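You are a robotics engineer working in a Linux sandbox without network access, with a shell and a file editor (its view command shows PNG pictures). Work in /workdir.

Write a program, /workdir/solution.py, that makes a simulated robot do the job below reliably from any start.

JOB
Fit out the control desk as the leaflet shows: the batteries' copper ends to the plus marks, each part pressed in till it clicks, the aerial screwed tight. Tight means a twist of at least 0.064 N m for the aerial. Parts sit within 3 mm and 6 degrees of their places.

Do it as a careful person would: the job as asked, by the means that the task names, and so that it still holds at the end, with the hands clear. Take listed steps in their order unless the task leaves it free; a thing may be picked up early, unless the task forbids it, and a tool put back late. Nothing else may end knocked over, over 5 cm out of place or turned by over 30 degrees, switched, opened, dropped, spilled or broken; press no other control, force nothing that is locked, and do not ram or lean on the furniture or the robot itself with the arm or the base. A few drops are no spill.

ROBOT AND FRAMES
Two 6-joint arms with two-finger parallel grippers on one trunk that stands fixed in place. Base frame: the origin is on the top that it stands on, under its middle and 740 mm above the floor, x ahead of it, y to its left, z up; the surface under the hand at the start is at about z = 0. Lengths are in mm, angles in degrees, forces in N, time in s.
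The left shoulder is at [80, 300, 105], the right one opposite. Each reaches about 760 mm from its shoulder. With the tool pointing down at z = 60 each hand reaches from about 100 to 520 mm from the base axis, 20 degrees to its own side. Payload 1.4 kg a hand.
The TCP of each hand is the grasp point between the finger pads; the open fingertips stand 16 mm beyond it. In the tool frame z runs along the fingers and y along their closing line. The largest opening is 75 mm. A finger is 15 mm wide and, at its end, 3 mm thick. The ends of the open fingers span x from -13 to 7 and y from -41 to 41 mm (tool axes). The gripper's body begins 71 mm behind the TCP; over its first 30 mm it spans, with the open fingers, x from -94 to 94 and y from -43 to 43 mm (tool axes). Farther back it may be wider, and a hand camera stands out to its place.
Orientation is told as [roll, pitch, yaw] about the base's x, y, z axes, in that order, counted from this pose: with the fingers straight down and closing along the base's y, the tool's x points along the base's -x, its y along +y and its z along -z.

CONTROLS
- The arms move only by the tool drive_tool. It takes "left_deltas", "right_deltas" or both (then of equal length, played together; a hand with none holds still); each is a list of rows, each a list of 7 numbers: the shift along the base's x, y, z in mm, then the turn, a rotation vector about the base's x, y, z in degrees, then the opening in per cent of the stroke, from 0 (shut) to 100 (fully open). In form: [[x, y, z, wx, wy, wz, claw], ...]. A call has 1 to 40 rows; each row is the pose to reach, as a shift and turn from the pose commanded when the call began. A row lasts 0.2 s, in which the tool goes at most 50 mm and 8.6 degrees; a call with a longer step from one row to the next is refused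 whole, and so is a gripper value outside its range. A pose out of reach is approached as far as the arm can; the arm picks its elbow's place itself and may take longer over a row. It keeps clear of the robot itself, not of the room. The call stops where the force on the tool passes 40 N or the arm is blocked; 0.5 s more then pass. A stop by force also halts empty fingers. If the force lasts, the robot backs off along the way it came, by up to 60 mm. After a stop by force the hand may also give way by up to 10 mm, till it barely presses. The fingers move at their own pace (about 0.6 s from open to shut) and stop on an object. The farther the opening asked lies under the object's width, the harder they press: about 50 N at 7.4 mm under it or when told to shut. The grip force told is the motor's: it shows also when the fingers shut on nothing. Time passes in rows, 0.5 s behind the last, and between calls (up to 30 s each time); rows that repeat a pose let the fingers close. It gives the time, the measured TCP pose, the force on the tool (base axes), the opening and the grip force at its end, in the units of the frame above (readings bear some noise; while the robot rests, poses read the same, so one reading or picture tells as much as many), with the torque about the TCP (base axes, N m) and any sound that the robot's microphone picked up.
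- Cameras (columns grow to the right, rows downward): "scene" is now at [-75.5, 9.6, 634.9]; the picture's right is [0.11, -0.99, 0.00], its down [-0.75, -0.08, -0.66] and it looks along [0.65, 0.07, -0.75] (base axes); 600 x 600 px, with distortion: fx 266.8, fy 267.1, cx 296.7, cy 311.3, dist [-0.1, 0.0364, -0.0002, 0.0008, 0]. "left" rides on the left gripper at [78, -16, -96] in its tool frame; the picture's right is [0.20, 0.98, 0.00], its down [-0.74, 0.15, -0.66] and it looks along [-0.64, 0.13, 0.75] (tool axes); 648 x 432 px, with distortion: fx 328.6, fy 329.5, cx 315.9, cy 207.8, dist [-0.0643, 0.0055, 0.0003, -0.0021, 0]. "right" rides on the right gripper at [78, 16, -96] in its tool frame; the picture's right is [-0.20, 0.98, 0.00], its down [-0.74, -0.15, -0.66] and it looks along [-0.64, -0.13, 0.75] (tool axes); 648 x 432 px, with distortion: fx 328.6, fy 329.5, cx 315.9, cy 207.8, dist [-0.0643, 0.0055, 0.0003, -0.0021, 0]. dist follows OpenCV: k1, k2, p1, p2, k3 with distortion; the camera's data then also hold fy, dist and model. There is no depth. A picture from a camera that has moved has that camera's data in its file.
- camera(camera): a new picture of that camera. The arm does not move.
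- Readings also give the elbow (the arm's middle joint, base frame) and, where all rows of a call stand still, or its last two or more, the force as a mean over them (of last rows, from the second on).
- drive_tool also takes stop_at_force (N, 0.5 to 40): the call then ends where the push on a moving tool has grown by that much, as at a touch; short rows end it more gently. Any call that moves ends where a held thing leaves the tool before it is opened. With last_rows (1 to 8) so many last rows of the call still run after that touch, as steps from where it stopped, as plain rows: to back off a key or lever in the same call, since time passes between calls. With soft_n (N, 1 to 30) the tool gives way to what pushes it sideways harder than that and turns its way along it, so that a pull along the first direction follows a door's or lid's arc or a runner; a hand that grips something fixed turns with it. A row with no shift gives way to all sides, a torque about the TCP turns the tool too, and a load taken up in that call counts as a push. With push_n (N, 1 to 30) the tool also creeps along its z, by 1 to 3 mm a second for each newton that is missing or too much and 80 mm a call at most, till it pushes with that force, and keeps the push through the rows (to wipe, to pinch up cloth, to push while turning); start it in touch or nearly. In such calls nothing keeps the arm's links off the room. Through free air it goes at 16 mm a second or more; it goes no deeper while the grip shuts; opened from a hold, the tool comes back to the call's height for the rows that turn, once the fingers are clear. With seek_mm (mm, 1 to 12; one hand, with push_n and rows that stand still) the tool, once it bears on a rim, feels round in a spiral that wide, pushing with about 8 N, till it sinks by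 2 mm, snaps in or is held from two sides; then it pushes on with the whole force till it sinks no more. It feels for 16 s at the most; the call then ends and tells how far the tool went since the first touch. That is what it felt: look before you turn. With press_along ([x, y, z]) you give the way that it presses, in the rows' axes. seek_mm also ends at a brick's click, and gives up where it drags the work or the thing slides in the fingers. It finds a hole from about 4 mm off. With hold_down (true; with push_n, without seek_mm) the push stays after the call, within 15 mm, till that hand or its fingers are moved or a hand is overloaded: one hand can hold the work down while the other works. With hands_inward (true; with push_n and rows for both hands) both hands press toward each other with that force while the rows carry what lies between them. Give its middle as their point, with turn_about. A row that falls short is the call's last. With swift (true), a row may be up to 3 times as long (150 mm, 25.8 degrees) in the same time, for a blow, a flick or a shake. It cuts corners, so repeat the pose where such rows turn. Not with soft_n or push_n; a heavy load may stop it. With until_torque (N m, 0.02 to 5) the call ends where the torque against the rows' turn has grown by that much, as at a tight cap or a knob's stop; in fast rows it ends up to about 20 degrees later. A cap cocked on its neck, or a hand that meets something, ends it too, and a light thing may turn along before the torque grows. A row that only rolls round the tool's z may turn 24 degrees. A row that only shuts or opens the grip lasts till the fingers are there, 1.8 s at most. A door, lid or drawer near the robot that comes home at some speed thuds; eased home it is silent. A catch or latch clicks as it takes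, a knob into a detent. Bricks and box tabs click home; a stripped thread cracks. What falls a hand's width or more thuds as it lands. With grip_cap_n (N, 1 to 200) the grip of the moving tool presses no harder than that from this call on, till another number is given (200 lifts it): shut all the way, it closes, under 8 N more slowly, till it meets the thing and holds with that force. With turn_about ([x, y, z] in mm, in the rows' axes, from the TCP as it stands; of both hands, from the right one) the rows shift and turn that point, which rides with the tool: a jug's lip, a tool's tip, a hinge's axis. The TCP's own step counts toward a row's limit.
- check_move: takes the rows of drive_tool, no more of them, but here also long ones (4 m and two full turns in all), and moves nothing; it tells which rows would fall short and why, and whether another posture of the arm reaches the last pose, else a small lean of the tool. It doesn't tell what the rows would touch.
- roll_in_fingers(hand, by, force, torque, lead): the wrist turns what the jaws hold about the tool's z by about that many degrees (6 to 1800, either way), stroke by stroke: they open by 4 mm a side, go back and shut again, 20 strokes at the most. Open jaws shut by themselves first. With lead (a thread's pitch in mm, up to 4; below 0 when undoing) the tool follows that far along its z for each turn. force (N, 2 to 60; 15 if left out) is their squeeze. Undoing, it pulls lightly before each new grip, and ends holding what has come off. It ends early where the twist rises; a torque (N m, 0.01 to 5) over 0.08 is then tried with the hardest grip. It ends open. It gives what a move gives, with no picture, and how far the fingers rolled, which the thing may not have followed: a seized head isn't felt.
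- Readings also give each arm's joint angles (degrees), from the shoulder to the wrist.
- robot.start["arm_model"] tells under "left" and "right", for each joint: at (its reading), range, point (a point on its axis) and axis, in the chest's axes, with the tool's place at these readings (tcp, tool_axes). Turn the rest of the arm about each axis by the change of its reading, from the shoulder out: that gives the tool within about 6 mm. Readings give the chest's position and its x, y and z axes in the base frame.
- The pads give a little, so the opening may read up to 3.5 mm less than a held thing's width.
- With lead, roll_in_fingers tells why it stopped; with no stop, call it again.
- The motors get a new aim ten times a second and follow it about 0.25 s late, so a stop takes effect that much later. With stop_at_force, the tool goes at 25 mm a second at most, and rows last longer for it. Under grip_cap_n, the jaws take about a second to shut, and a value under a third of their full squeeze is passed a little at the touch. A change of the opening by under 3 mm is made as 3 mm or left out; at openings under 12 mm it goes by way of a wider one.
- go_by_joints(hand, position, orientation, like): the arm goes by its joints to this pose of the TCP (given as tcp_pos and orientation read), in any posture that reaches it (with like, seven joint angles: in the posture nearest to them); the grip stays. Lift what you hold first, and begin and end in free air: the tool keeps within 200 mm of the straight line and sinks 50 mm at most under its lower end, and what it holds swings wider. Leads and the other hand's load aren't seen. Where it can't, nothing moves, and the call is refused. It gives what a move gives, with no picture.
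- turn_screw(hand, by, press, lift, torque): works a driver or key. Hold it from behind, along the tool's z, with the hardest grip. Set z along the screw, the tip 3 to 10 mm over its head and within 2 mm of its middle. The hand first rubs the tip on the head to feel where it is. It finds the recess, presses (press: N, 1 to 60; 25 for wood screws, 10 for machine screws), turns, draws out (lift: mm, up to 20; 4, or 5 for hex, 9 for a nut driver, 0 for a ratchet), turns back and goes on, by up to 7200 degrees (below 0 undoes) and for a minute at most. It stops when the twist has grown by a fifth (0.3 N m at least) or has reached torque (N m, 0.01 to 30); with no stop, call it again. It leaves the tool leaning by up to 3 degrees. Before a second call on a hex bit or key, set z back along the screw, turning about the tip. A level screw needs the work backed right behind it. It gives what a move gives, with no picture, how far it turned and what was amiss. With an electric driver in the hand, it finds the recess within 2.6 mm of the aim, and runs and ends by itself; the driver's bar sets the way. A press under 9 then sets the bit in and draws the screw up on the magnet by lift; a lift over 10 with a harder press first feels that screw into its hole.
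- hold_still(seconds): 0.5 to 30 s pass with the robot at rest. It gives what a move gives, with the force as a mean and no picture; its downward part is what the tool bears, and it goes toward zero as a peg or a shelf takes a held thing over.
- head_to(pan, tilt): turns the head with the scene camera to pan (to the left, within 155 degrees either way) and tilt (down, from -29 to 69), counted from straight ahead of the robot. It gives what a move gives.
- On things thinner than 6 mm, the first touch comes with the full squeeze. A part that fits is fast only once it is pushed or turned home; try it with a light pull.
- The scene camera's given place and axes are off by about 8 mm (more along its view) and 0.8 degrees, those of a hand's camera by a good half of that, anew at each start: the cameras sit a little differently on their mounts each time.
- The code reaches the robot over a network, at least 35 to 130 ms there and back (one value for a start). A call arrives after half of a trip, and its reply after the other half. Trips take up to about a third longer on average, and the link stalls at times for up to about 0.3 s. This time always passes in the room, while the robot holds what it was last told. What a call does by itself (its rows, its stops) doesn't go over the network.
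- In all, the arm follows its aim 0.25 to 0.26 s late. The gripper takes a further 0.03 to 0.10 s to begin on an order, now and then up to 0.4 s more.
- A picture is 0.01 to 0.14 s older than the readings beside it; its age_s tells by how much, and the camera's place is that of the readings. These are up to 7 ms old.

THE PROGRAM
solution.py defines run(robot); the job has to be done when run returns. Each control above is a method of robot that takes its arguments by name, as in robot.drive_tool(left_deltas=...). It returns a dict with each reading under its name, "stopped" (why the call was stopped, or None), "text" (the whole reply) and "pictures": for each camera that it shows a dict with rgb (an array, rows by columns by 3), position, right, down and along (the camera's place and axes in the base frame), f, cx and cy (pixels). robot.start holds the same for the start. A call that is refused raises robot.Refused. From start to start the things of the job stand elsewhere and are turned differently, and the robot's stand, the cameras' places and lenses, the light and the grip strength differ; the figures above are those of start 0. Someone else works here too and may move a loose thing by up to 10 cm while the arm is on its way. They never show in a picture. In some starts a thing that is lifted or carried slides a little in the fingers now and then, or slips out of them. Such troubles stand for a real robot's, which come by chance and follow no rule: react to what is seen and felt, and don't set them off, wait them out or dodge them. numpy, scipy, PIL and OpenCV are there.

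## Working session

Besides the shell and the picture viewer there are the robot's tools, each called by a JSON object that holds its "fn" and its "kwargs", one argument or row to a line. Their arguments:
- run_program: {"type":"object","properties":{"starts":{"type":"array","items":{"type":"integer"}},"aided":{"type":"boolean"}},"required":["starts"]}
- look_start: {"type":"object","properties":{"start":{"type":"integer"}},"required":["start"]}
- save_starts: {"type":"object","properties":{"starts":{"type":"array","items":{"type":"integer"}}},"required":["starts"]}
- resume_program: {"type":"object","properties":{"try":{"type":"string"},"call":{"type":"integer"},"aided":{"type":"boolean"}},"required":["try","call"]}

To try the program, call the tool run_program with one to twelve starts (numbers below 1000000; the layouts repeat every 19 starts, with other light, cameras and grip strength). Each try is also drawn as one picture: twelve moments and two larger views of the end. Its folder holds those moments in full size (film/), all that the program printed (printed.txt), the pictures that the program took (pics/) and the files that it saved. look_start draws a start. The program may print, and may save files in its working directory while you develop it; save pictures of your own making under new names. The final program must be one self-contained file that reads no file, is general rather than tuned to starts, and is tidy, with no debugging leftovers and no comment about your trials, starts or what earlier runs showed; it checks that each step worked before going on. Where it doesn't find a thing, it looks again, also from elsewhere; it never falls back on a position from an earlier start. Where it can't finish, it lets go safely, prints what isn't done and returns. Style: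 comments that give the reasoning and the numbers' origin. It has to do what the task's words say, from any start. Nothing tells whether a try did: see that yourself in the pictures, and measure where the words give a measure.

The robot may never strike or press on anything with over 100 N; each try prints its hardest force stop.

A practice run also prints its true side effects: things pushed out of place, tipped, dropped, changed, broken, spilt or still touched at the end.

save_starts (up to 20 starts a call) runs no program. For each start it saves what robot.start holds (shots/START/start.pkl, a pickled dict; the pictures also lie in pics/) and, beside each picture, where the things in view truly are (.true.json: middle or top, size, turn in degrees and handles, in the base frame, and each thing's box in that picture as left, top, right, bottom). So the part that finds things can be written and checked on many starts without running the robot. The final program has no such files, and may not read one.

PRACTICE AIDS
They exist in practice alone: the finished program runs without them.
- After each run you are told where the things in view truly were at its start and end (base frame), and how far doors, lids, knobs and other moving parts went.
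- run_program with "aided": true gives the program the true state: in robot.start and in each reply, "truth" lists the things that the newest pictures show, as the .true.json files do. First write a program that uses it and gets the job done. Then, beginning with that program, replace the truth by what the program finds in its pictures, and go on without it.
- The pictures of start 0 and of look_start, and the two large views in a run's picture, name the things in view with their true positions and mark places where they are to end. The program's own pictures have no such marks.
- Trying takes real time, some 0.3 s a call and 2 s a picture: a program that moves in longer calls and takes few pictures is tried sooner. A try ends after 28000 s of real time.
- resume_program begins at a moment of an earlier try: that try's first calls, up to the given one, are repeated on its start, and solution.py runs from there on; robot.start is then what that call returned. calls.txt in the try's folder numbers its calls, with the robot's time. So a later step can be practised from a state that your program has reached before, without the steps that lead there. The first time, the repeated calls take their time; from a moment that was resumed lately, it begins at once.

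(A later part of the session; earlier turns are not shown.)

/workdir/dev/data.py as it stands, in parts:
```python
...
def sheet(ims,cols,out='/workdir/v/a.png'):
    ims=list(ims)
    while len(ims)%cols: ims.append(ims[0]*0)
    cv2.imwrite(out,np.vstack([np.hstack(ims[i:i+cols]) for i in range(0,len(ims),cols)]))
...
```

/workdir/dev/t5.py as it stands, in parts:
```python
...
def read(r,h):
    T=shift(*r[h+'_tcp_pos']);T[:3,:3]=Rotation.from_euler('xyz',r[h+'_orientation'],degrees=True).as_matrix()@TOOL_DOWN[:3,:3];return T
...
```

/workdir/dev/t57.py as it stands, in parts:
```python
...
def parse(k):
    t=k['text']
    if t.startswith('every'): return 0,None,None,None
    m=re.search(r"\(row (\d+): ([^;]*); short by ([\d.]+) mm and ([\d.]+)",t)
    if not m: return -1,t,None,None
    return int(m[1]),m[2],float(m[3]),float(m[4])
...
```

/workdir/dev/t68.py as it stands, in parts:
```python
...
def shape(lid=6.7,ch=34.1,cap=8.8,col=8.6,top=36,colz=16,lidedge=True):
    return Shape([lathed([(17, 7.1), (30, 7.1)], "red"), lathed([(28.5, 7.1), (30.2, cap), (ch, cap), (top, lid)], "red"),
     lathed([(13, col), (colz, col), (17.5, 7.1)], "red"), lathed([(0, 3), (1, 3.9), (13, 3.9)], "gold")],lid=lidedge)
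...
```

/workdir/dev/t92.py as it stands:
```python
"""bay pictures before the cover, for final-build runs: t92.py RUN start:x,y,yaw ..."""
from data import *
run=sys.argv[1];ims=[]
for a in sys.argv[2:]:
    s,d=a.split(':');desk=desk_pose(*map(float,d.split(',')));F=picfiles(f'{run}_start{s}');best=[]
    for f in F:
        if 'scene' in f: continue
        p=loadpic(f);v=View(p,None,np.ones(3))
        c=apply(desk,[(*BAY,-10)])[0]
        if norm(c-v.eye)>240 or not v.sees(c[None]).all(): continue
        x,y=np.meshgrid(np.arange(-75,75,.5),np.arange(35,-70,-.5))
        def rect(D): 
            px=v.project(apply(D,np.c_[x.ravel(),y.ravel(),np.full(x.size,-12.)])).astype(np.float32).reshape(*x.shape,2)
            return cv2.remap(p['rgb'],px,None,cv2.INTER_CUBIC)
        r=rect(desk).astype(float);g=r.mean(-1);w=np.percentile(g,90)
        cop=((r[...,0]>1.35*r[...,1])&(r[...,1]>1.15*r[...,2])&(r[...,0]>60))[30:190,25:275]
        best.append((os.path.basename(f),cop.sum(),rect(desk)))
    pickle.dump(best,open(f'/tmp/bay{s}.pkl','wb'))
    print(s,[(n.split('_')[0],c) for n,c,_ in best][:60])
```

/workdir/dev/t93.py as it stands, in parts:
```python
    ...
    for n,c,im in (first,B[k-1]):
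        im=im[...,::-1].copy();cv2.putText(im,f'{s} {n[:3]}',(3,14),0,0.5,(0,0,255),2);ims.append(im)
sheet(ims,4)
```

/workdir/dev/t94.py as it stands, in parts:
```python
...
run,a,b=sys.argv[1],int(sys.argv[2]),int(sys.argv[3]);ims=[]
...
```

View /workdir/v/a.png

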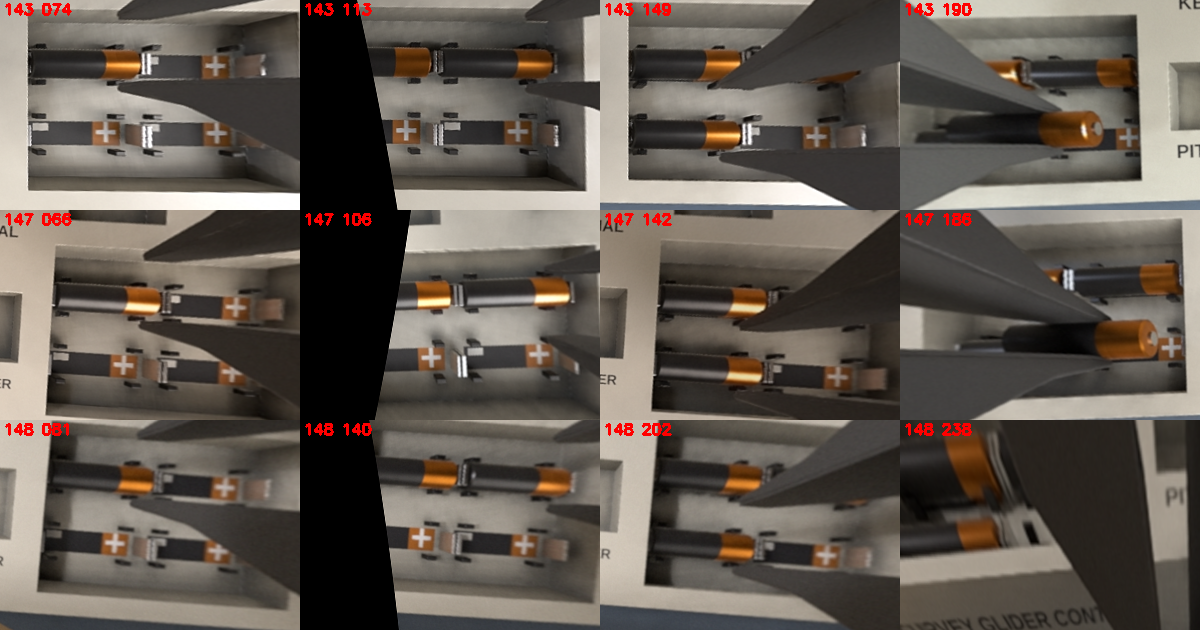

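View /workdir/v/b.png

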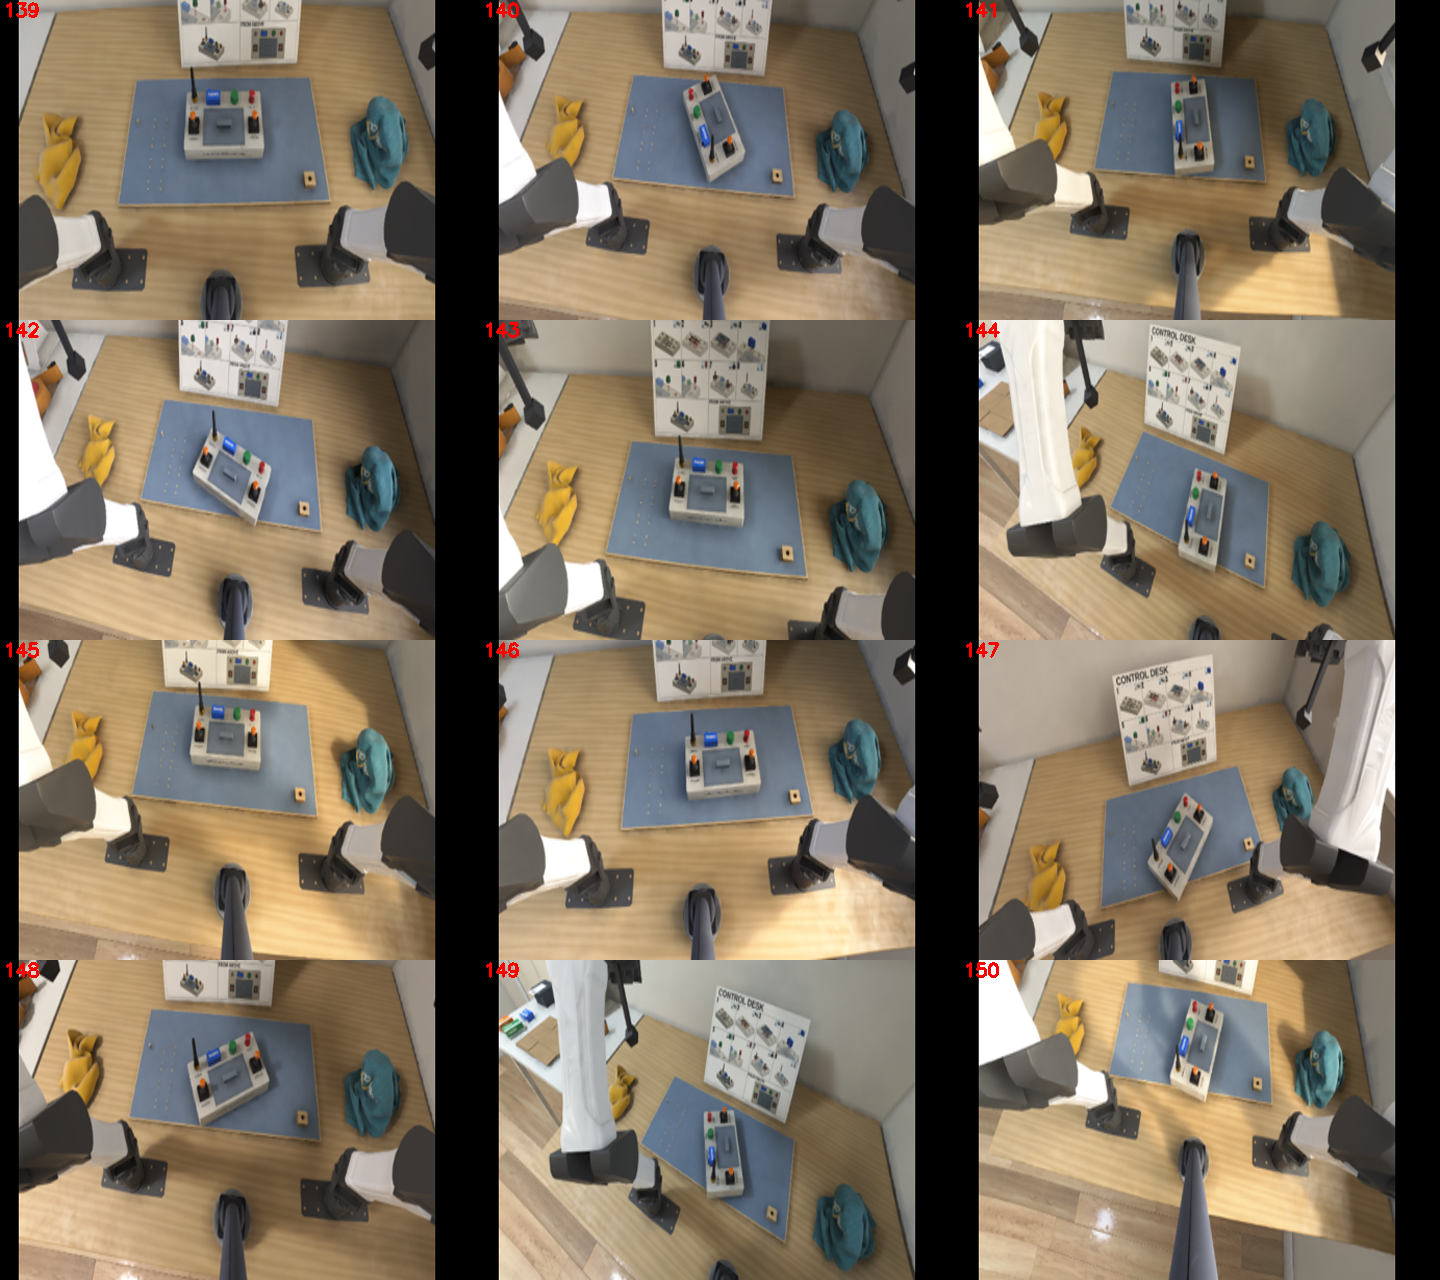

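```bash
cd /workdir/dev; cat > t103.py <<'E'
"""end poses (truth, as printed by the runs) against the seats: desk; cover, radio, knob, plug, stick, stick, aerial as x,y,z,yaw"""
import numpy as np,sys
SEATS=[[(0,-18)],[(-32,44)],[(34,44)],[(88,44)],[(-89,-18),(89,-18)],[(-89,-18),(89,-18)],[(-90,44)]]
SYM=[180,360,0,0,90,90,0];Z=[52,50,59,52,61,61,96]
for line in sys.stdin:
    s,*rest=line.split();P=np.array([[float(v) for v in r.split(',')] for r in rest]);d=P[0];a=np.radians(d[3])
    R=np.array([[np.cos(a),np.sin(a)],[-np.sin(a),np.cos(a)]]);e=[];t=[]
    for p,seats,sym in zip(P[1:],SEATS,SYM):
        l=R@(p[:2]-d[:2]);e.append(min(np.hypot(*(l-q)) for q in seats))
        t.append(abs((p[3]-d[3]+sym/2)%sym-sym/2) if sym else 0)
    print(s,'mm',np.round(e,1),'dz',P[1:,2]-Z,'deg',max(t))
E
python3 t103.py <<'E'
139 330,-10,35,-90 312,-10,52,-90 376,22,50,-90 374,-44,59,0 374,-98,52,0 312,-99,61,-179 312,79,62,-90 374,80,96,0
140 319,14,35,28 328,-2,52,-152 269,40,50,28 329,69,59,0 376,94,52,0 249,-44,61,118 406,40,61,-153 219,11,96,0
141 296,1,35,8 298,-16,52,-172 258,43,50,7 323,50,59,0 377,57,52,0 386,-4,62,-82 210,-29,61,-82 201,33,96,0
142 261,36,35,-110 244,42,52,-110 315,50,50,-110 290,-11,59,0 272,-62,52,0 275,126,61,70 213,-41,61,-110 333,105,96,0
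143 330,40,35,-90 312,40,52,91 376,72,50,-90 374,6,59,0 374,-48,52,0 312,-49,61,1 312,129,61,180 374,130,96,0
144 266,75,35,2 267,57,52,-177 232,119,51,2 298,120,59,0 352,122,52,0 356,60,61,92 178,53,61,92 174,115,96,0
145 330,41,35,-90 312,40,52,90 376,73,50,-90 374,7,59,0 374,-47,52,0 312,130,61,-180 312,-49,61,180 373,131,96,0
146 294,-76,35,-88 276,-76,52,-88 339,-42,51,-88 339,-108,59,0 341,-162,52,0 274,13,61,-179 279,-165,61,2 336,16,96,0
147 214,-59,35,-46 201,-71,52,133 225,-4,50,-47 269,-53,59,0 307,-92,52,0 262,-136,61,-46 140,-7,62,-137 184,37,96,0
148 282,32,35,-64 265,24,52,116 309,81,50,-65 336,21,59,0 359,-28,52,0 304,-57,62,26 227,104,62,-64 282,132,96,0
149 288,116,35,28 297,100,52,28 238,142,50,28 298,170,59,0 346,196,52,0 218,58,61,-62 376,141,61,117 188,113,96,0
150 271,16,35,-12 268,-1,52,-12 250,68,50,-12 314,52,59,0 367,41,52,0 180,17,62,168 354,-19,62,169 192,78,96,0
E
```

```text
139 mm [0. 2. 0. 0. 0. 0. 0.] dz [0. 0. 0. 0. 0. 1. 0.] deg 1.0
140 mm [0.6 2.4 0.7 0.2 0.3 0.1 0.4] dz [0. 0. 0. 0. 0. 0. 0.] deg 1.0
141 mm [1.  2.9 0.9 0.2 0.8 0.4 1. ] dz [0. 0. 0. 0. 1. 0. 0.] deg 1.0
142 mm [0.2 2.  0.7 0.4 0.5 0.8 0.5] dz [0. 0. 0. 0. 0. 0. 0.] deg 0.0
143 mm [0. 2. 0. 0. 0. 0. 0.] dz [0. 0. 0. 0. 0. 0. 0.] deg 1.0
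144 mm [0.4 1.2 0.5 0.4 0.4 1.  1. ] dz [0. 1. 0. 0. 0. 0. 0.] deg 1.0
145 mm [1. 2. 0. 0. 0. 1. 1.] dz [0. 0. 0. 0. 0. 0. 0.] deg 0.0
146 mm [0.6 2.2 0.5 0.4 1.3 0.6 1.3] dz [0. 1. 0. 0. 0. 0. 0.] deg 1.0
147 mm [0.5 2.1 0.3 0.3 1.  0.9 1.1] dz [0. 0. 0. 0. 0. 1. 0.] deg 1.0
148 mm [0.8 1.8 0.5 1.1 1.4 0.2 0.2] dz [0. 0. 0. 0. 1. 1. 0.] deg 1.0
149 mm [0.6 2.4 1.  1.  0.3 1.3 0.4] dz [0. 0. 0. 0. 0. 0. 0.] deg 1.0
150 mm [1.  2.6 0.6 0.8 0.2 1.2 0.3] dz [0. 0. 0. 0. 1. 1. 0.] deg 1.0
```

{"fn": "run_program", "kwargs": {
  "starts": [133,134,135,136,137,138,151]
}}

```text
start 133: the program ran to its end; ended at 794 s after 612 calls; force stops 0; side effects: none; picture: runs/034_start133/film.png
truly, at the start (base frame, mm): control desk middle [324.0, 73.0, 35.0], turned -104.0 degrees; battery middle [202.0, 290.0, 16.0], turned -54.0 degrees; battery middle [256.0, 244.0, 16.0], turned 89.0 degrees; battery middle [302.0, 244.0, 16.0], turned -91.0 degrees; battery middle [453.0, 67.0, 16.0], turned -37.0 degrees; battery cover middle [401.0, -240.0, 20.0], turned 95.0 degrees; radio module middle [314.0, -232.0, 22.0], turned 74.0 degrees; trim knob middle [234.0, -121.0, 19.0], turned 106.0 degrees; arming plug middle [246.0, -191.0, 18.0], turned 28.0 degrees; joystick module middle [439.0, 241.0, 25.0], turned -14.0 degrees; joystick module middle [313.0, -109.0, 25.0], turned 133.0 degrees; aerial middle [352.0, 316.0, 55.0], turned -91.0 degrees; teal t-shirt middle [293.0, -461.0, 32.0], its own corners (two of the hem, then the upper outer ends) [[214.0, -465.0, 1.0], [286.0, -457.0, 1.0], [342.0, -559.0, 1.0], [238.0, -384.0, 1.0]], the middle of its top edge [377.0, -483.0, 5.0], 21% lying open; radio board middle [318.0, 38.0, 12.0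], turned -91.0 degrees; duster middle [281.0, 564.0, 18.0], its own corners [[375.0, 616.0, 5.0], [372.0, 529.0, 10.0], [190.0, 557.0, 1.0], [243.0, 650.0, 1.0]], 25% lying open; control desk leaflet middle [602.0, 43.0, 133.0], turned -88.0 degrees
truly, at the end (base frame, mm): control desk middle [324.0, 74.0, 35.0], turned -104.0 degrees; battery cover middle [306.0, 78.0, 52.0], turned 76.0 degrees; radio module middle [376.0, 94.0, 50.0], turned -104.0 degrees; trim knob middle [358.0, 30.0, 59.0], turned 58.0 degrees; arming plug middle [345.0, -22.0, 52.0], turned -113.0 degrees; joystick module middle [285.0, -9.0, 61.0], turned -14.0 degrees; joystick module middle [328.0, 164.0, 61.0], turned -104.0 degrees; aerial middle [388.0, 150.0, 96.0], turned -19.0 degrees; teal t-shirt middle [293.0, -461.0, 32.0], its own corners (two of the hem, then the upper outer ends) [[214.0, -465.0, 1.0], [286.0, -457.0, 1.0], [342.0, -559.0, 1.0], [238.0, -384.0, 1.0]], the middle of its top edge [377.0, -483.0, 5.0], 21% lying open; duster middle [281.0, 564.0, 18.0], its own corners [[375.0, 616.0, 5.0], [372.0, 529.0, 10.0], [190.0, 557.0, 1.0], [243.0, 650.0, 1.0]], 25% lying open
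The desk is fitted out.

start 134: the program ran to its end; ended at 874 s after 646 calls; force stops 0; side effects: none; picture: runs/034_start134/film.png
truly, at the start (base frame, mm): control desk middle [262.0, 67.0, 35.0], turned 87.0 degrees; battery middle [172.0, 333.0, 16.0], turned -93.0 degrees; battery middle [205.0, 245.0, 16.0], turned 90.0 degrees; battery middle [387.0, 251.0, 16.0], turned 15.0 degrees; battery middle [406.0, 134.0, 16.0], turned -66.0 degrees; battery cover middle [417.0, -248.0, 20.0], turned 169.0 degrees; radio module middle [242.0, -221.0, 26.0], turned -75.0 degrees; trim knob middle [162.0, -164.0, 19.0], turned 93.0 degrees; arming plug middle [162.0, -210.0, 28.0], turned -90.0 degrees; joystick module middle [384.0, 18.0, 25.0], turned 129.0 degrees; joystick module middle [235.0, -145.0, 37.0], turned -102.0 degrees; aerial middle [300.0, 318.0, 55.0], turned -90.0 degrees; teal t-shirt middle [243.0, -461.0, 32.0], its own corners (two of the hem, then the upper outer ends) [[164.0, -465.0, 1.0], [236.0, -457.0, 1.0], [292.0, -559.0, 1.0], [188.0, -384.0, 1.0]], the middle of its top edge [327.0, -483.0, 5.0], 21% lying open; control desk leaflet middle [554.0, 44.0, 133.0], turned -91.0 degrees; radio board middle [270.0, 40.0, 12.0], turned -90.0 degrees; duster middle [231.0, 564.0, 18.0], its own corners [[325.0, 616.0, 5.0], [322.0, 529.0, 10.0], [140.0, 557.0, 1.0], [193.0, 650.0, 1.0]], 25% lying open
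truly, at the end (base frame, mm): control desk middle [262.0, 67.0, 35.0], turned 87.0 degrees; battery cover middle [280.0, 66.0, 52.0], turned -92.0 degrees; radio module middle [214.0, 37.0, 50.0], turned 88.0 degrees; trim knob middle [220.0, 103.0, 59.0], turned 162.0 degrees; arming plug middle [222.0, 157.0, 52.0], turned -31.0 degrees; joystick module middle [284.0, 155.0, 61.0], turned -93.0 degrees; joystick module middle [276.0, -23.0, 61.0], turned -92.0 degrees; aerial middle [214.0, -21.0, 96.0], turned -49.0 degrees; teal t-shirt middle [243.0, -461.0, 32.0], its own corners (two of the hem, then the upper outer ends) [[164.0, -465.0, 1.0], [236.0, -457.0, 1.0], [292.0, -559.0, 1.0], [188.0, -384.0, 1.0]], the middle of its top edge [327.0, -483.0, 5.0], 21% lying open; duster middle [231.0, 564.0, 18.0], its own corners [[325.0, 616.0, 5.0], [322.0, 529.0, 10.0], [140.0, 557.0, 1.0], [193.0, 650.0, 1.0]], 25% lying open
battery: the robot won't bring its arm that way
battery: the battery isn't as it was last seen
joystick module: no clear way for the left arm
The desk is fitted out.

start 135: the program ran to its end; ended at 927 s after 677 calls; force stops 0; side effects: none; picture: runs/034_start135/film.png
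truly, at the start (base frame, mm): control desk middle [306.0, 102.0, 35.0], turned -19.0 degrees; battery middle [255.0, 295.0, 16.0], turned 90.0 degrees; battery middle [301.0, 295.0, 16.0], turned -90.0 degrees; battery middle [365.0, 270.0, 16.0], turned 45.0 degrees; battery cover middle [397.0, -219.0, 20.0], turned 179.0 degrees; radio module middle [292.0, -171.0, 26.0], turned -75.0 degrees; trim knob middle [222.0, -95.0, 19.0], turned -147.0 degrees; arming plug middle [244.0, -143.0, 18.0], turned 94.0 degrees; joystick module middle [450.0, 298.0, 25.0], turned -30.0 degrees; joystick module middle [314.0, -87.0, 25.0], turned 150.0 degrees; aerial middle [350.0, 368.0, 55.0], turned -90.0 degrees; teal t-shirt middle [293.0, -411.0, 32.0], its own corners (two of the hem, then the upper outer ends) [[214.0, -415.0, 1.0], [286.0, -407.0, 1.0], [342.0, -509.0, 1.0], [238.0, -334.0, 1.0]], the middle of its top edge [377.0, -433.0, 5.0], 21% lying open; radio board middle [320.0, 90.0, 12.0], turned -90.0 degrees; control desk leaflet middle [592.0, 63.0, 133.0], turned -91.0 degrees; duster middle [281.0, 614.0, 18.0], its own corners [[375.0, 666.0, 5.0], [372.0, 579.0, 10.0], [190.0, 607.0, 1.0], [243.0, 700.0, 1.0]], 25% lying open
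truly, at the end (base frame, mm): control desk middle [306.0, 102.0, 35.0], turned -18.0 degrees; battery cover middle [300.0, 85.0, 52.0], turned 162.0 degrees; radio module middle [290.0, 156.0, 50.0], turned -19.0 degrees; trim knob middle [352.0, 133.0, 59.0], turned 51.0 degrees; arming plug middle [403.0, 116.0, 52.0], turned -86.0 degrees; joystick module middle [384.0, 57.0, 62.0], turned -19.0 degrees; joystick module middle [216.0, 113.0, 61.0], turned -19.0 degrees; aerial middle [234.0, 172.0, 96.0], turned -130.0 degrees; teal t-shirt middle [293.0, -411.0, 32.0], its own corners (two of the hem, then the upper outer ends) [[214.0, -415.0, 1.0], [286.0, -407.0, 1.0], [342.0, -509.0, 1.0], [238.0, -334.0, 1.0]], the middle of its top edge [377.0, -433.0, 5.0], 21% lying open; duster middle [281.0, 614.0, 18.0], its own corners [[375.0, 666.0, 5.0], [372.0, 579.0, 10.0], [190.0, 607.0, 1.0], [243.0, 700.0, 1.0]], 25% lying open
battery: no battery is found that can be taken
battery: the battery isn't as it was last seen
battery: the robot won't bring its arm that way
arming plug: the fingers don't get to their place
arming plug: the arming plug isn't as it was last seen
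joystick module: the joystick module can't be fitted as it lies in the fingers
The desk is fitted out.

start 136: the program ran to its end; ended at 855 s after 628 calls; force stops 0; side effects: none; picture: runs/034_start136/film.png
truly, at the start (base frame, mm): control desk middle [259.0, -52.0, 35.0], turned 17.0 degrees; battery middle [123.0, 172.0, 16.0], turned 41.0 degrees; battery middle [190.0, 145.0, 16.0], turned 34.0 degrees; battery middle [309.0, 145.0, 16.0], turned 179.0 degrees; battery middle [385.0, 110.0, 16.0], turned -43.0 degrees; battery cover middle [345.0, -232.0, 20.0], turned -87.0 degrees; radio module middle [263.0, -272.0, 22.0], turned -4.0 degrees; trim knob middle [165.0, -194.0, 19.0], turned 101.0 degrees; arming plug middle [162.0, -260.0, 28.0], turned -90.0 degrees; joystick module middle [387.0, 183.0, 25.0], turned 99.0 degrees; joystick module middle [226.0, -196.0, 25.0], turned 33.0 degrees; aerial middle [300.0, 268.0, 55.0], turned -90.0 degrees; control desk leaflet middle [536.0, 50.0, 133.0], turned -89.0 degrees; teal t-shirt middle [243.0, -511.0, 32.0], its own corners (two of the hem, then the upper outer ends) [[164.0, -515.0, 1.0], [236.0, -507.0, 1.0], [292.0, -609.0, 1.0], [188.0, -434.0, 1.0]], the middle of its top edge [327.0, -533.0, 5.0], 21% lying open; duster middle [231.0, 514.0, 18.0], its own corners [[325.0, 566.0, 5.0], [322.0, 479.0, 10.0], [140.0, 507.0, 1.0], [193.0, 600.0, 1.0]], 25% lying open; radio board middle [270.0, -10.0, 12.0], turned -90.0 degrees
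truly, at the end (base frame, mm): control desk middle [258.0, -51.0, 35.0], turned 16.0 degrees; battery cover middle [264.0, -69.0, 52.0], turned -164.0 degrees; radio module middle [215.0, -16.0, 50.0], turned 16.0 degrees; trim knob middle [279.0, 0.0, 59.0], turned 64.0 degrees; arming plug middle [331.0, 16.0, 52.0], turned -136.0 degrees; joystick module middle [178.0, -94.0, 61.0], turned 106.0 degrees; joystick module middle [349.0, -44.0, 61.0], turned -74.0 degrees; aerial middle [160.0, -35.0, 96.0], turned 97.0 degrees; teal t-shirt middle [243.0, -511.0, 32.0], its own corners (two of the hem, then the upper outer ends) [[164.0, -515.0, 1.0], [236.0, -507.0, 1.0], [292.0, -609.0, 1.0], [188.0, -434.0, 1.0]], the middle of its top edge [327.0, -533.0, 5.0], 21% lying open; duster middle [231.0, 514.0, 18.0], its own corners [[325.0, 566.0, 5.0], [322.0, 479.0, 10.0], [140.0, 507.0, 1.0], [193.0, 600.0, 1.0]], 25% lying open
The desk is fitted out.

start 137: the program ran to its end; ended at 823 s after 631 calls; force stops 0; side effects: none; picture: runs/034_start137/film.png
truly, at the start (base frame, mm): control desk middle [318.0, -34.0, 35.0], turned -100.0 degrees; battery middle [104.0, 148.0, 7.0], turned -78.0 degrees; battery middle [272.0, 308.0, 7.0], turned 154.0 degrees; battery middle [277.0, 149.0, 16.0], turned -76.0 degrees; battery middle [347.0, 145.0, 16.0], turned -90.0 degrees; battery cover middle [394.0, -378.0, 19.0], turned 82.0 degrees; radio module middle [257.0, -271.0, 22.0], turned -73.0 degrees; trim knob middle [308.0, -311.0, 19.0], turned -164.0 degrees; arming plug middle [212.0, -310.0, 28.0], turned -90.0 degrees; joystick module middle [415.0, 135.0, 37.0], turned -82.0 degrees; joystick module middle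 [308.0, -229.0, 25.0], turned 104.0 degrees; aerial middle [350.0, 218.0, 55.0], turned -90.0 degrees; duster middle [281.0, 464.0, 18.0], its own corners [[375.0, 516.0, 5.0], [372.0, 429.0, 10.0], [190.0, 457.0, 1.0], [243.0, 550.0, 1.0]], 25% lying open; radio board middle [320.0, -60.0, 12.0], turned -90.0 degrees; teal t-shirt middle [293.0, -561.0, 32.0], its own corners (two of the hem, then the upper outer ends) [[214.0, -565.0, 1.0], [286.0, -557.0, 1.0], [342.0, -659.0, 1.0], [238.0, -484.0, 1.0]], the middle of its top edge [377.0, -583.0, 5.0], 21% lying open; control desk leaflet middle [597.0, -45.0, 133.0], turned -92.0 degrees
truly, at the end (base frame, mm): control desk middle [318.0, -34.0, 35.0], turned -100.0 degrees; battery cover middle [300.0, -31.0, 52.0], turned -100.0 degrees; radio module middle [369.0, -10.0, 50.0], turned -100.0 degrees; trim knob middle [355.0, -75.0, 59.0], turned -176.0 degrees; arming plug middle [346.0, -128.0, 52.0], turned 40.0 degrees; joystick module middle [316.0, 57.0, 61.0], turned -101.0 degrees; joystick module middle [285.0, -118.0, 61.0], turned -10.0 degrees; aerial middle [377.0, 47.0, 96.0], turned 150.0 degrees; duster middle [281.0, 464.0, 18.0], its own corners [[375.0, 516.0, 5.0], [372.0, 429.0, 10.0], [190.0, 457.0, 1.0], [243.0, 550.0, 1.0]], 25% lying open; teal t-shirt middle [293.0, -561.0, 32.0], its own corners (two of the hem, then the upper outer ends) [[214.0, -565.0, 1.0], [286.0, -557.0, 1.0], [342.0, -659.0, 1.0], [238.0, -484.0, 1.0]], the middle of its top edge [377.0, -583.0, 5.0], 21% lying open
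battery: the battery can't be fitted as it lies in the fingers
The desk is fitted out.

start 138: the program ran to its end; ended at 832 s after 664 calls; force stops 0; side effects: none; picture: runs/034_start138/film.png
truly, at the start (base frame, mm): control desk middle [208.0, -41.0, 35.0], turned -33.0 degrees; battery middle [128.0, 152.0, 16.0], turned 28.0 degrees; battery middle [191.0, 239.0, 16.0], turned 116.0 degrees; battery middle [378.0, 77.0, 16.0], turned -101.0 degrees; battery middle [309.0, 148.0, 16.0], turned 43.0 degrees; battery cover middle [345.0, -282.0, 20.0], turned -87.0 degrees; radio module middle [242.0, -321.0, 26.0], turned -75.0 degrees; trim knob middle [162.0, -230.0, 19.0], turned -90.0 degrees; arming plug middle [171.0, -342.0, 18.0], turned 124.0 degrees; joystick module middle [399.0, -26.0, 25.0], turned -110.0 degrees; joystick module middle [396.0, -107.0, 25.0], turned 124.0 degrees; aerial middle [300.0, 218.0, 55.0], turned -90.0 degrees; duster middle [231.0, 464.0, 18.0], its own corners [[325.0, 516.0, 5.0], [322.0, 429.0, 10.0], [140.0, 457.0, 1.0], [193.0, 550.0, 1.0]], 25% lying open; radio board middle [270.0, -60.0, 12.0], turned -90.0 degrees; teal t-shirt middle [243.0, -561.0, 32.0], its own corners (two of the hem, then the upper outer ends) [[164.0, -565.0, 1.0], [236.0, -557.0, 1.0], [292.0, -659.0, 1.0], [188.0, -484.0, 1.0]], the middle of its top edge [327.0, -583.0, 5.0], 21% lying open; control desk leaflet middle [552.0, 5.0, 133.0], turned -91.0 degrees
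truly, at the end (base frame, mm): control desk middle [208.0, -41.0, 35.0], turned -33.0 degrees; battery cover middle [198.0, -56.0, 52.0], turned -33.0 degrees; radio module middle [207.0, 15.0, 50.0], turned -34.0 degrees; trim knob middle [261.0, -23.0, 59.0], turned -37.0 degrees; arming plug middle [306.0, -53.0, 52.0], turned -163.0 degrees; joystick module middle [273.0, -105.0, 61.0], turned -124.0 degrees; joystick module middle [124.0, -7.0, 61.0], turned -34.0 degrees; aerial middle [157.0, 45.0, 96.0], turned -135.0 degrees; duster middle [231.0, 464.0, 18.0], its own corners [[325.0, 516.0, 5.0], [322.0, 429.0, 10.0], [140.0, 457.0, 1.0], [193.0, 550.0, 1.0]], 25% lying open; teal t-shirt middle [243.0, -561.0, 32.0], its own corners (two of the hem, then the upper outer ends) [[164.0, -565.0, 1.0], [236.0, -557.0, 1.0], [292.0, -659.0, 1.0], [188.0, -484.0, 1.0]], the middle of its top edge [327.0, -583.0, 5.0], 21% lying open
arming plug: there is no room to take the arming plug that way
arming plug: the arming plug doesn't click
The desk is fitted out.

start 151: the program ran to its end; ended at 974 s after 799 calls; force stops 0; side effects: none; picture: runs/034_start151/film.png
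truly, at the start (base frame, mm): control desk middle [325.0, -58.0, 35.0], turned -90.0 degrees; battery middle [107.0, 151.0, 7.0], turned -59.0 degrees; battery middle [251.0, 147.0, 16.0], turned 90.0 degrees; battery middle [367.0, 92.0, 16.0], turned 170.0 degrees; battery middle [369.0, 153.0, 16.0], turned -117.0 degrees; battery cover middle [389.0, -281.0, 20.0], turned -87.0 degrees; radio module middle [296.0, -305.0, 22.0], turned 110.0 degrees; trim knob middle [230.0, -276.0, 19.0], turned -13.0 degrees; arming plug middle [217.0, -338.0, 18.0], turned -83.0 degrees; joystick module middle [440.0, 93.0, 25.0], turned 54.0 degrees; joystick module middle [279.0, -243.0, 37.0], turned -102.0 degrees; aerial middle [346.0, 220.0, 55.0], turned -90.0 degrees; duster middle [281.0, 464.0, 18.0], its own corners [[375.0, 516.0, 5.0], [372.0, 429.0, 10.0], [190.0, 457.0, 1.0], [243.0, 550.0, 1.0]], 25% lying open; radio board middle [315.0, -58.0, 12.0], turned -90.0 degrees; teal t-shirt middle [293.0, -561.0, 32.0], its own corners (two of the hem, then the upper outer ends) [[214.0, -565.0, 1.0], [286.0, -557.0, 1.0], [342.0, -659.0, 1.0], [238.0, -484.0, 1.0]], the middle of its top edge [377.0, -583.0, 5.0], 21% lying open; control desk leaflet middle [605.0, -52.0, 133.0], turned -93.0 degrees
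truly, at the end (base frame, mm): control desk middle [325.0, -58.0, 35.0], turned -90.0 degrees; battery cover middle [307.0, -58.0, 52.0], turned -90.0 degrees; radio module middle [371.0, -26.0, 50.0], turned -90.0 degrees; trim knob middle [369.0, -92.0, 59.0], turned -69.0 degrees; arming plug middle [368.0, -146.0, 52.0], turned -136.0 degrees; joystick module middle [306.0, -147.0, 61.0], turned 0.0 degrees; joystick module middle [307.0, 31.0, 62.0], turned 0.0 degrees; aerial middle [369.0, 32.0, 96.0], turned -6.0 degrees; duster middle [281.0, 464.0, 18.0], its own corners [[375.0, 516.0, 5.0], [372.0, 429.0, 10.0], [190.0, 457.0, 1.0], [243.0, 550.0, 1.0]], 25% lying open; teal t-shirt middle [293.0, -561.0, 32.0], its own corners (two of the hem, then the upper outer ends) [[214.0, -565.0, 1.0], [286.0, -557.0, 1.0], [342.0, -659.0, 1.0], [238.0, -484.0, 1.0]], the middle of its top edge [377.0, -583.0, 5.0], 21% lying open
arming plug: the arming plug doesn't go into its socket
The desk is fitted out.
```

```bash
cd /workdir/dev; sed -i 's/\[(-32,44)\]/[(-32,46.25)]/' t103.py; python3 t103.py <<'E'
133 324,74,35,-104 306,78,52,76 376,94,50,-104 358,30,59,0 345,-22,52,0 285,-9,61,-14 328,164,61,-104 388,150,96,0
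134 262,67,35,87 280,66,52,-92 214,37,50,88 220,103,59,0 222,157,52,0 284,155,61,-93 276,-23,61,-92 214,-21,96,0
135 306,102,35,-18 300,85,52,162 290,156,50,-19 352,133,59,0 403,116,52,0 384,57,62,-19 216,113,61,-19 234,172,96,0
136 258,-51,35,16 264,-69,52,-164 215,-16,50,16 279,0,59,0 331,16,52,0 178,-94,61,106 349,-44,61,-74 160,-35,96,0
137 318,-34,35,-100 300,-31,52,-100 369,-10,50,-100 355,-75,59,0 346,-128,52,0 316,57,61,-101 285,-118,61,-10 377,47,96,0
138 208,-41,35,-33 198,-56,52,-33 207,15,50,-34 261,-23,59,0 306,-53,52,0 273,-105,61,-124 124,-7,61,-34 157,45,96,0
151 325,-58,35,-90 307,-58,52,-90 371,-26,50,-90 369,-92,59,0 368,-146,52,0 306,-147,61,0 307,31,62,0 369,32,96,0
E
python3 t92.py 034 133:324,73,-104 134:262,67,87 135:306,102,-19 136:259,-52,17 137:318,-34,-100 138:208,-41,-33 151:325,-58,-90 >/dev/null
python3 - <<'E'
from data import *
S=(133,134,135,136,137,138,151);ims=[]
for s in S:
    B=pickle.load(open(f'/tmp/bay{s}.pkl','rb'))
    k=next(i for i in range(14,len(B)-1) if B[i][1]<800 and B[i+1][1]<20)
    for n,c,im in (max(B[:5],key=lambda b:b[1]),B[k-9],B[k-5],B[k-1]):
        im=im[...,::-1].copy();cv2.putText(im,f'{s} {n[:3]}',(3,14),0,0.5,(0,0,255),2);ims.append(im)
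sheet(ims,4)
ims=[]
for s in S:
    f=sorted(glob.glob(f'/workdir/runs/034_start{s}/film/*.png'))[-1];im=cv2.imread(f);h,w=im.shape[:2]
    im=cv2.resize(im[int(.30*h):int(.78*h),int(.16*w):int(.88*w)],(420,280),interpolation=cv2.INTER_CUBIC);cv2.putText(im,str(s),(3,16),0,0.6,(0,0,255),2);ims.append(im)
sheet(ims,3,'/workdir/v/b.png')
E
cat t94.py
```

```text
133 mm [0.6 0.6 0.6 0.4 1.  0.7 0.8] dz [0. 0. 0. 0. 0. 0. 0.] deg 0.0
134 mm [0.1 0.5 0.3 0.7 0.6 0.7 0.8] dz [0. 0. 0. 0. 0. 0. 0.] deg 1.0
135 mm [0.5 0.2 0.3 0.7 1.1 0.7 0.3] dz [0. 0. 0. 0. 1. 0. 0.] deg 1.0
136 mm [1.3 0.8 0.8 0.7 1.3 0.5 1.6] dz [0. 0. 0. 0. 0. 0. 0.] deg 0.0
137 mm [0.3 0.5 0.4 0.3 0.4 0.6 0. ] dz [0. 0. 0. 0. 0. 0. 0.] deg 1.0
138 mm [0.2 0.7 0.6 1.  0.5 0.8 0.5] dz [0. 0. 0. 0. 0. 0. 0.] deg 1.0
151 mm [0.  0.2 0.  1.  1.  0.  0. ] dz [0. 0. 0. 0. 0. 1. 0.] deg 0.0
from data import *
run,a,b=sys.argv[1],int(sys.argv[2]),int(sys.argv[3]);ims=[]
for f in picfiles(run):
    n=int(os.path.basename(f).split('_')[0])
    if a<=n<=b and 'scene' not in f:
        im=cv2.resize(cv2.imread(f)[::-1,::-1],(324,216),interpolation=cv2.INTER_AREA);cv2.putText(im,os.path.basename(f)[:5],(3,14),0,0.5,(0,0,255),2);ims.append(im)
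print(len(ims));sheet(ims[:30],5)
```

View /workdir/v/a.png

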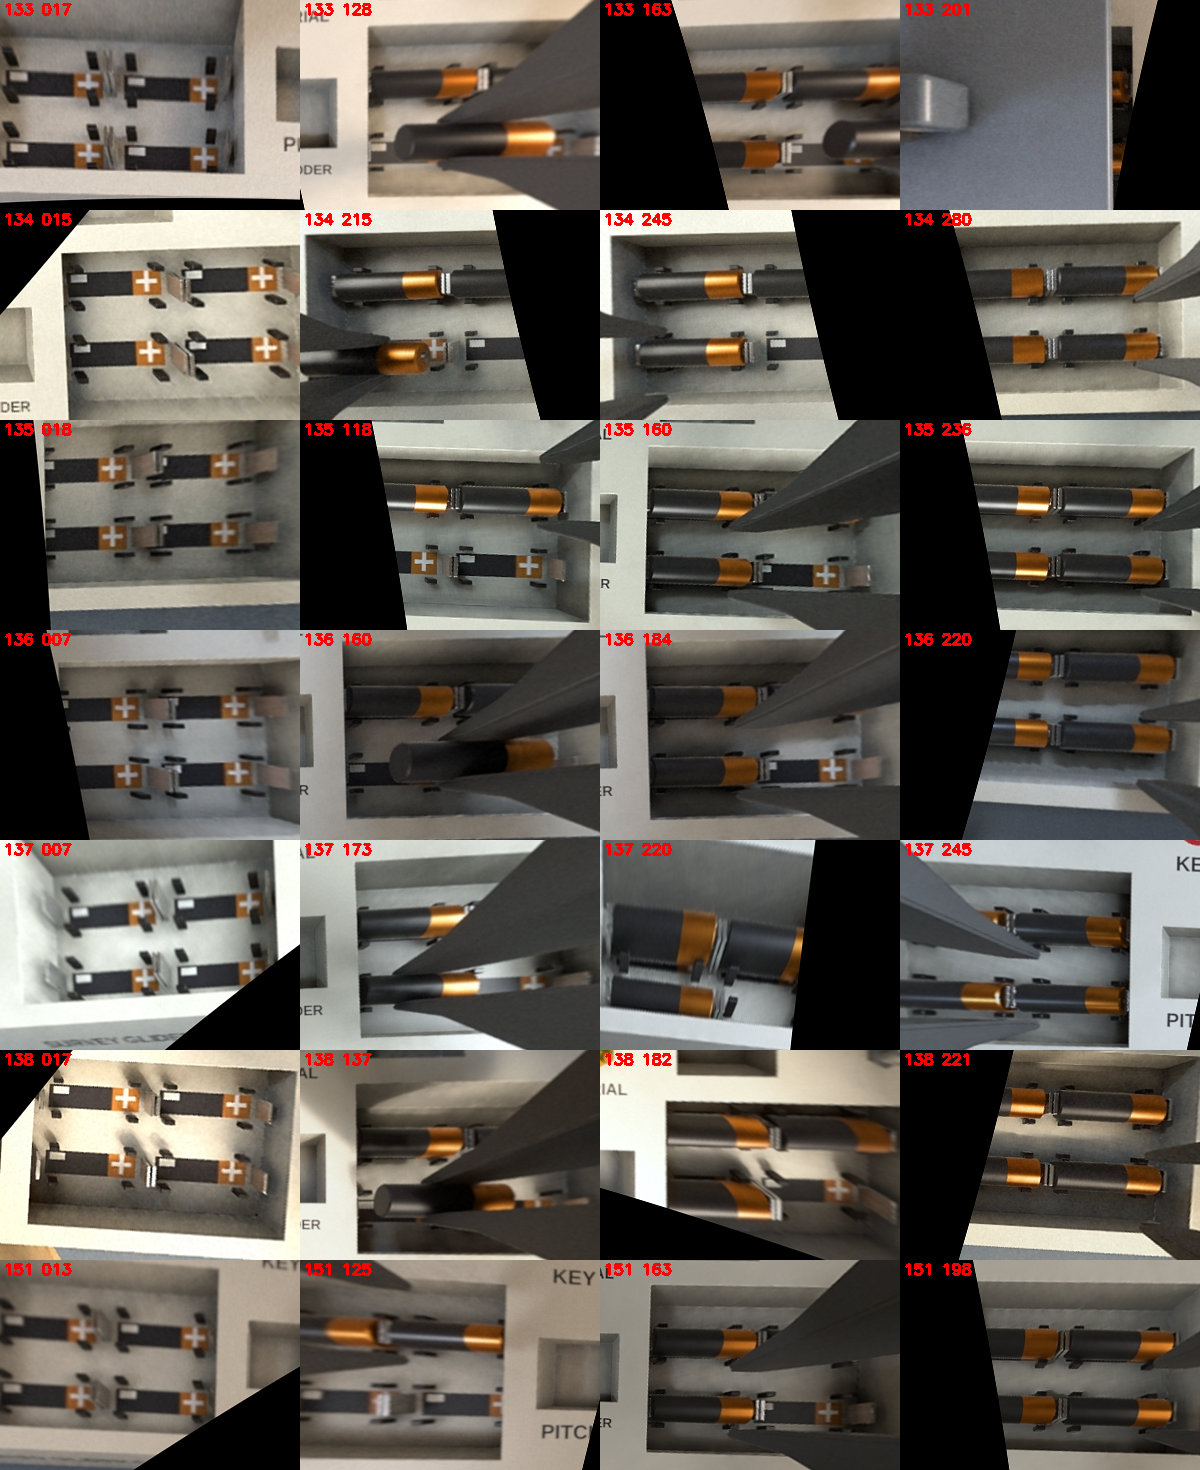

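View /workdir/v/b.png

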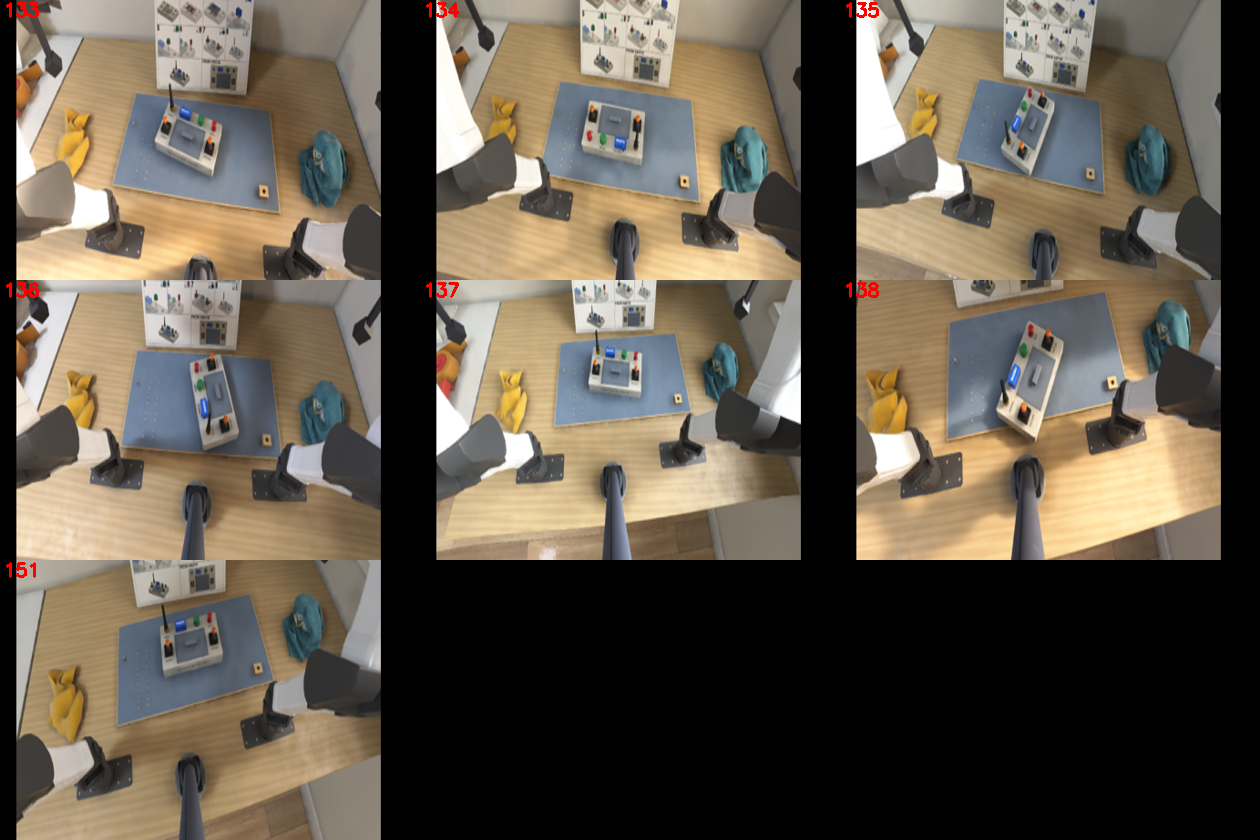

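```bash
cd /workdir && cmp solution.py dev/final_candidate_033.py && echo "identical to the tested build" && python3 -c "import ast;ast.parse(open('solution.py').read());print('parses')" && wc -l solution.py && echo '--- file access / aids / leftovers:' && (grep -nE "open\(|np\.load|imread|imwrite|pickle|truth|\.save\(" solution.py || echo none) && ls
```

```text
identical to the tested build
parses
2727 solution.py
--- file access / aids / leftovers:
none
dev
pics
runs
shots
solution.py
src
start0
v
```

```bash
cd /workdir && find . -maxdepth 4 -type d -name '*140*' | head -20
```

```text
./runs/033_start140
```

```bash
cd /workdir/runs/033_start140 && ls && echo '--- printed' && cat printed.txt | head -60 && echo '--- calls' && wc -l calls.txt && head -5 calls.txt | cut -c1-260 && echo '--- stops' && grep -niE "stop|force|block" calls.txt | cut -c1-260 | head -60
```

```text
calls.txt
film
film.png
pics
printed.txt
solution.py
--- printed
The desk is fitted out.
--- calls
657 calls.txt
1 5.7 s drive_tool
2 8.3 s drive_tool
3 8.4 s camera
4 14.8 s drive_tool
5 14.9 s camera
--- stops
```

```bash
cd /workdir/runs && ls -d 03[3-9]_* && for d in 03[3-9]_*; do echo "== $d"; cat $d/printed.txt | cut -c1-200 | head -30; done | head -220
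```

```text
033_start139
033_start140
033_start141
033_start142
033_start143
033_start144
033_start145
033_start146
033_start147
033_start148
033_start149
033_start150
034_start133
034_start134
034_start135
034_start136
034_start137
034_start138
034_start151
== 033_start139
The desk is fitted out.
== 033_start140
The desk is fitted out.
== 033_start141
The desk is fitted out.
== 033_start142
battery: no battery is found that can be taken
battery: no battery is found that can be taken
The desk is fitted out.
== 033_start143
battery: the robot won't bring its arm that way
arming plug: the fingers don't get to their place
The desk is fitted out.
== 033_start144
battery: the robot won't bring its arm that way
aerial: no aerial is found that can be taken
The desk is fitted out.
== 033_start145
battery: the robot won't bring its arm that way
battery: the robot won't bring its arm that way
battery: there is no room to take the battery that way
battery: the robot won't bring its arm that way
battery: the robot won't bring its arm that way
battery: the battery isn't as it was last seen
battery: no battery is found that can be taken
The desk is fitted out.
== 033_start146
battery: the fingers missed the battery
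The desk is fitted out.
== 033_start147
battery: the robot won't bring its arm that way
radio module: no radio module is found that can be taken
radio module: the robot won't bring its arm that way
radio module: the robot won't bring its arm that way
The desk is fitted out.
== 033_start148
battery: the battery isn't as it was last seen
The desk is fitted out.
== 033_start149
battery: no battery is found that can be taken
battery: the robot won't bring its arm that way
The desk is fitted out.
== 033_start150
The desk is fitted out.
== 034_start133
The desk is fitted out.
== 034_start134
battery: the robot won't bring its arm that way
battery: the battery isn't as it was last seen
joystick module: no clear way for the left arm
The desk is fitted out.
== 034_start135
battery: no battery is found that can be taken
battery: the battery isn't as it was last seen
battery: the robot won't bring its arm that way
arming plug: the fingers don't get to their place
arming plug: the arming plug isn't as it was last seen
joystick module: the joystick module can't be fitted as it lies in the fingers
The desk is fitted out.
== 034_start136
The desk is fitted out.
== 034_start137
battery: the battery can't be fitted as it lies in the fingers
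The desk is fitted out.
== 034_start138
arming plug: there is no room to take the arming plug that way
arming plug: the arming plug doesn't click
The desk is fitted out.
== 034_start151
arming plug: the arming plug doesn't go into its socket
The desk is fitted out.
```

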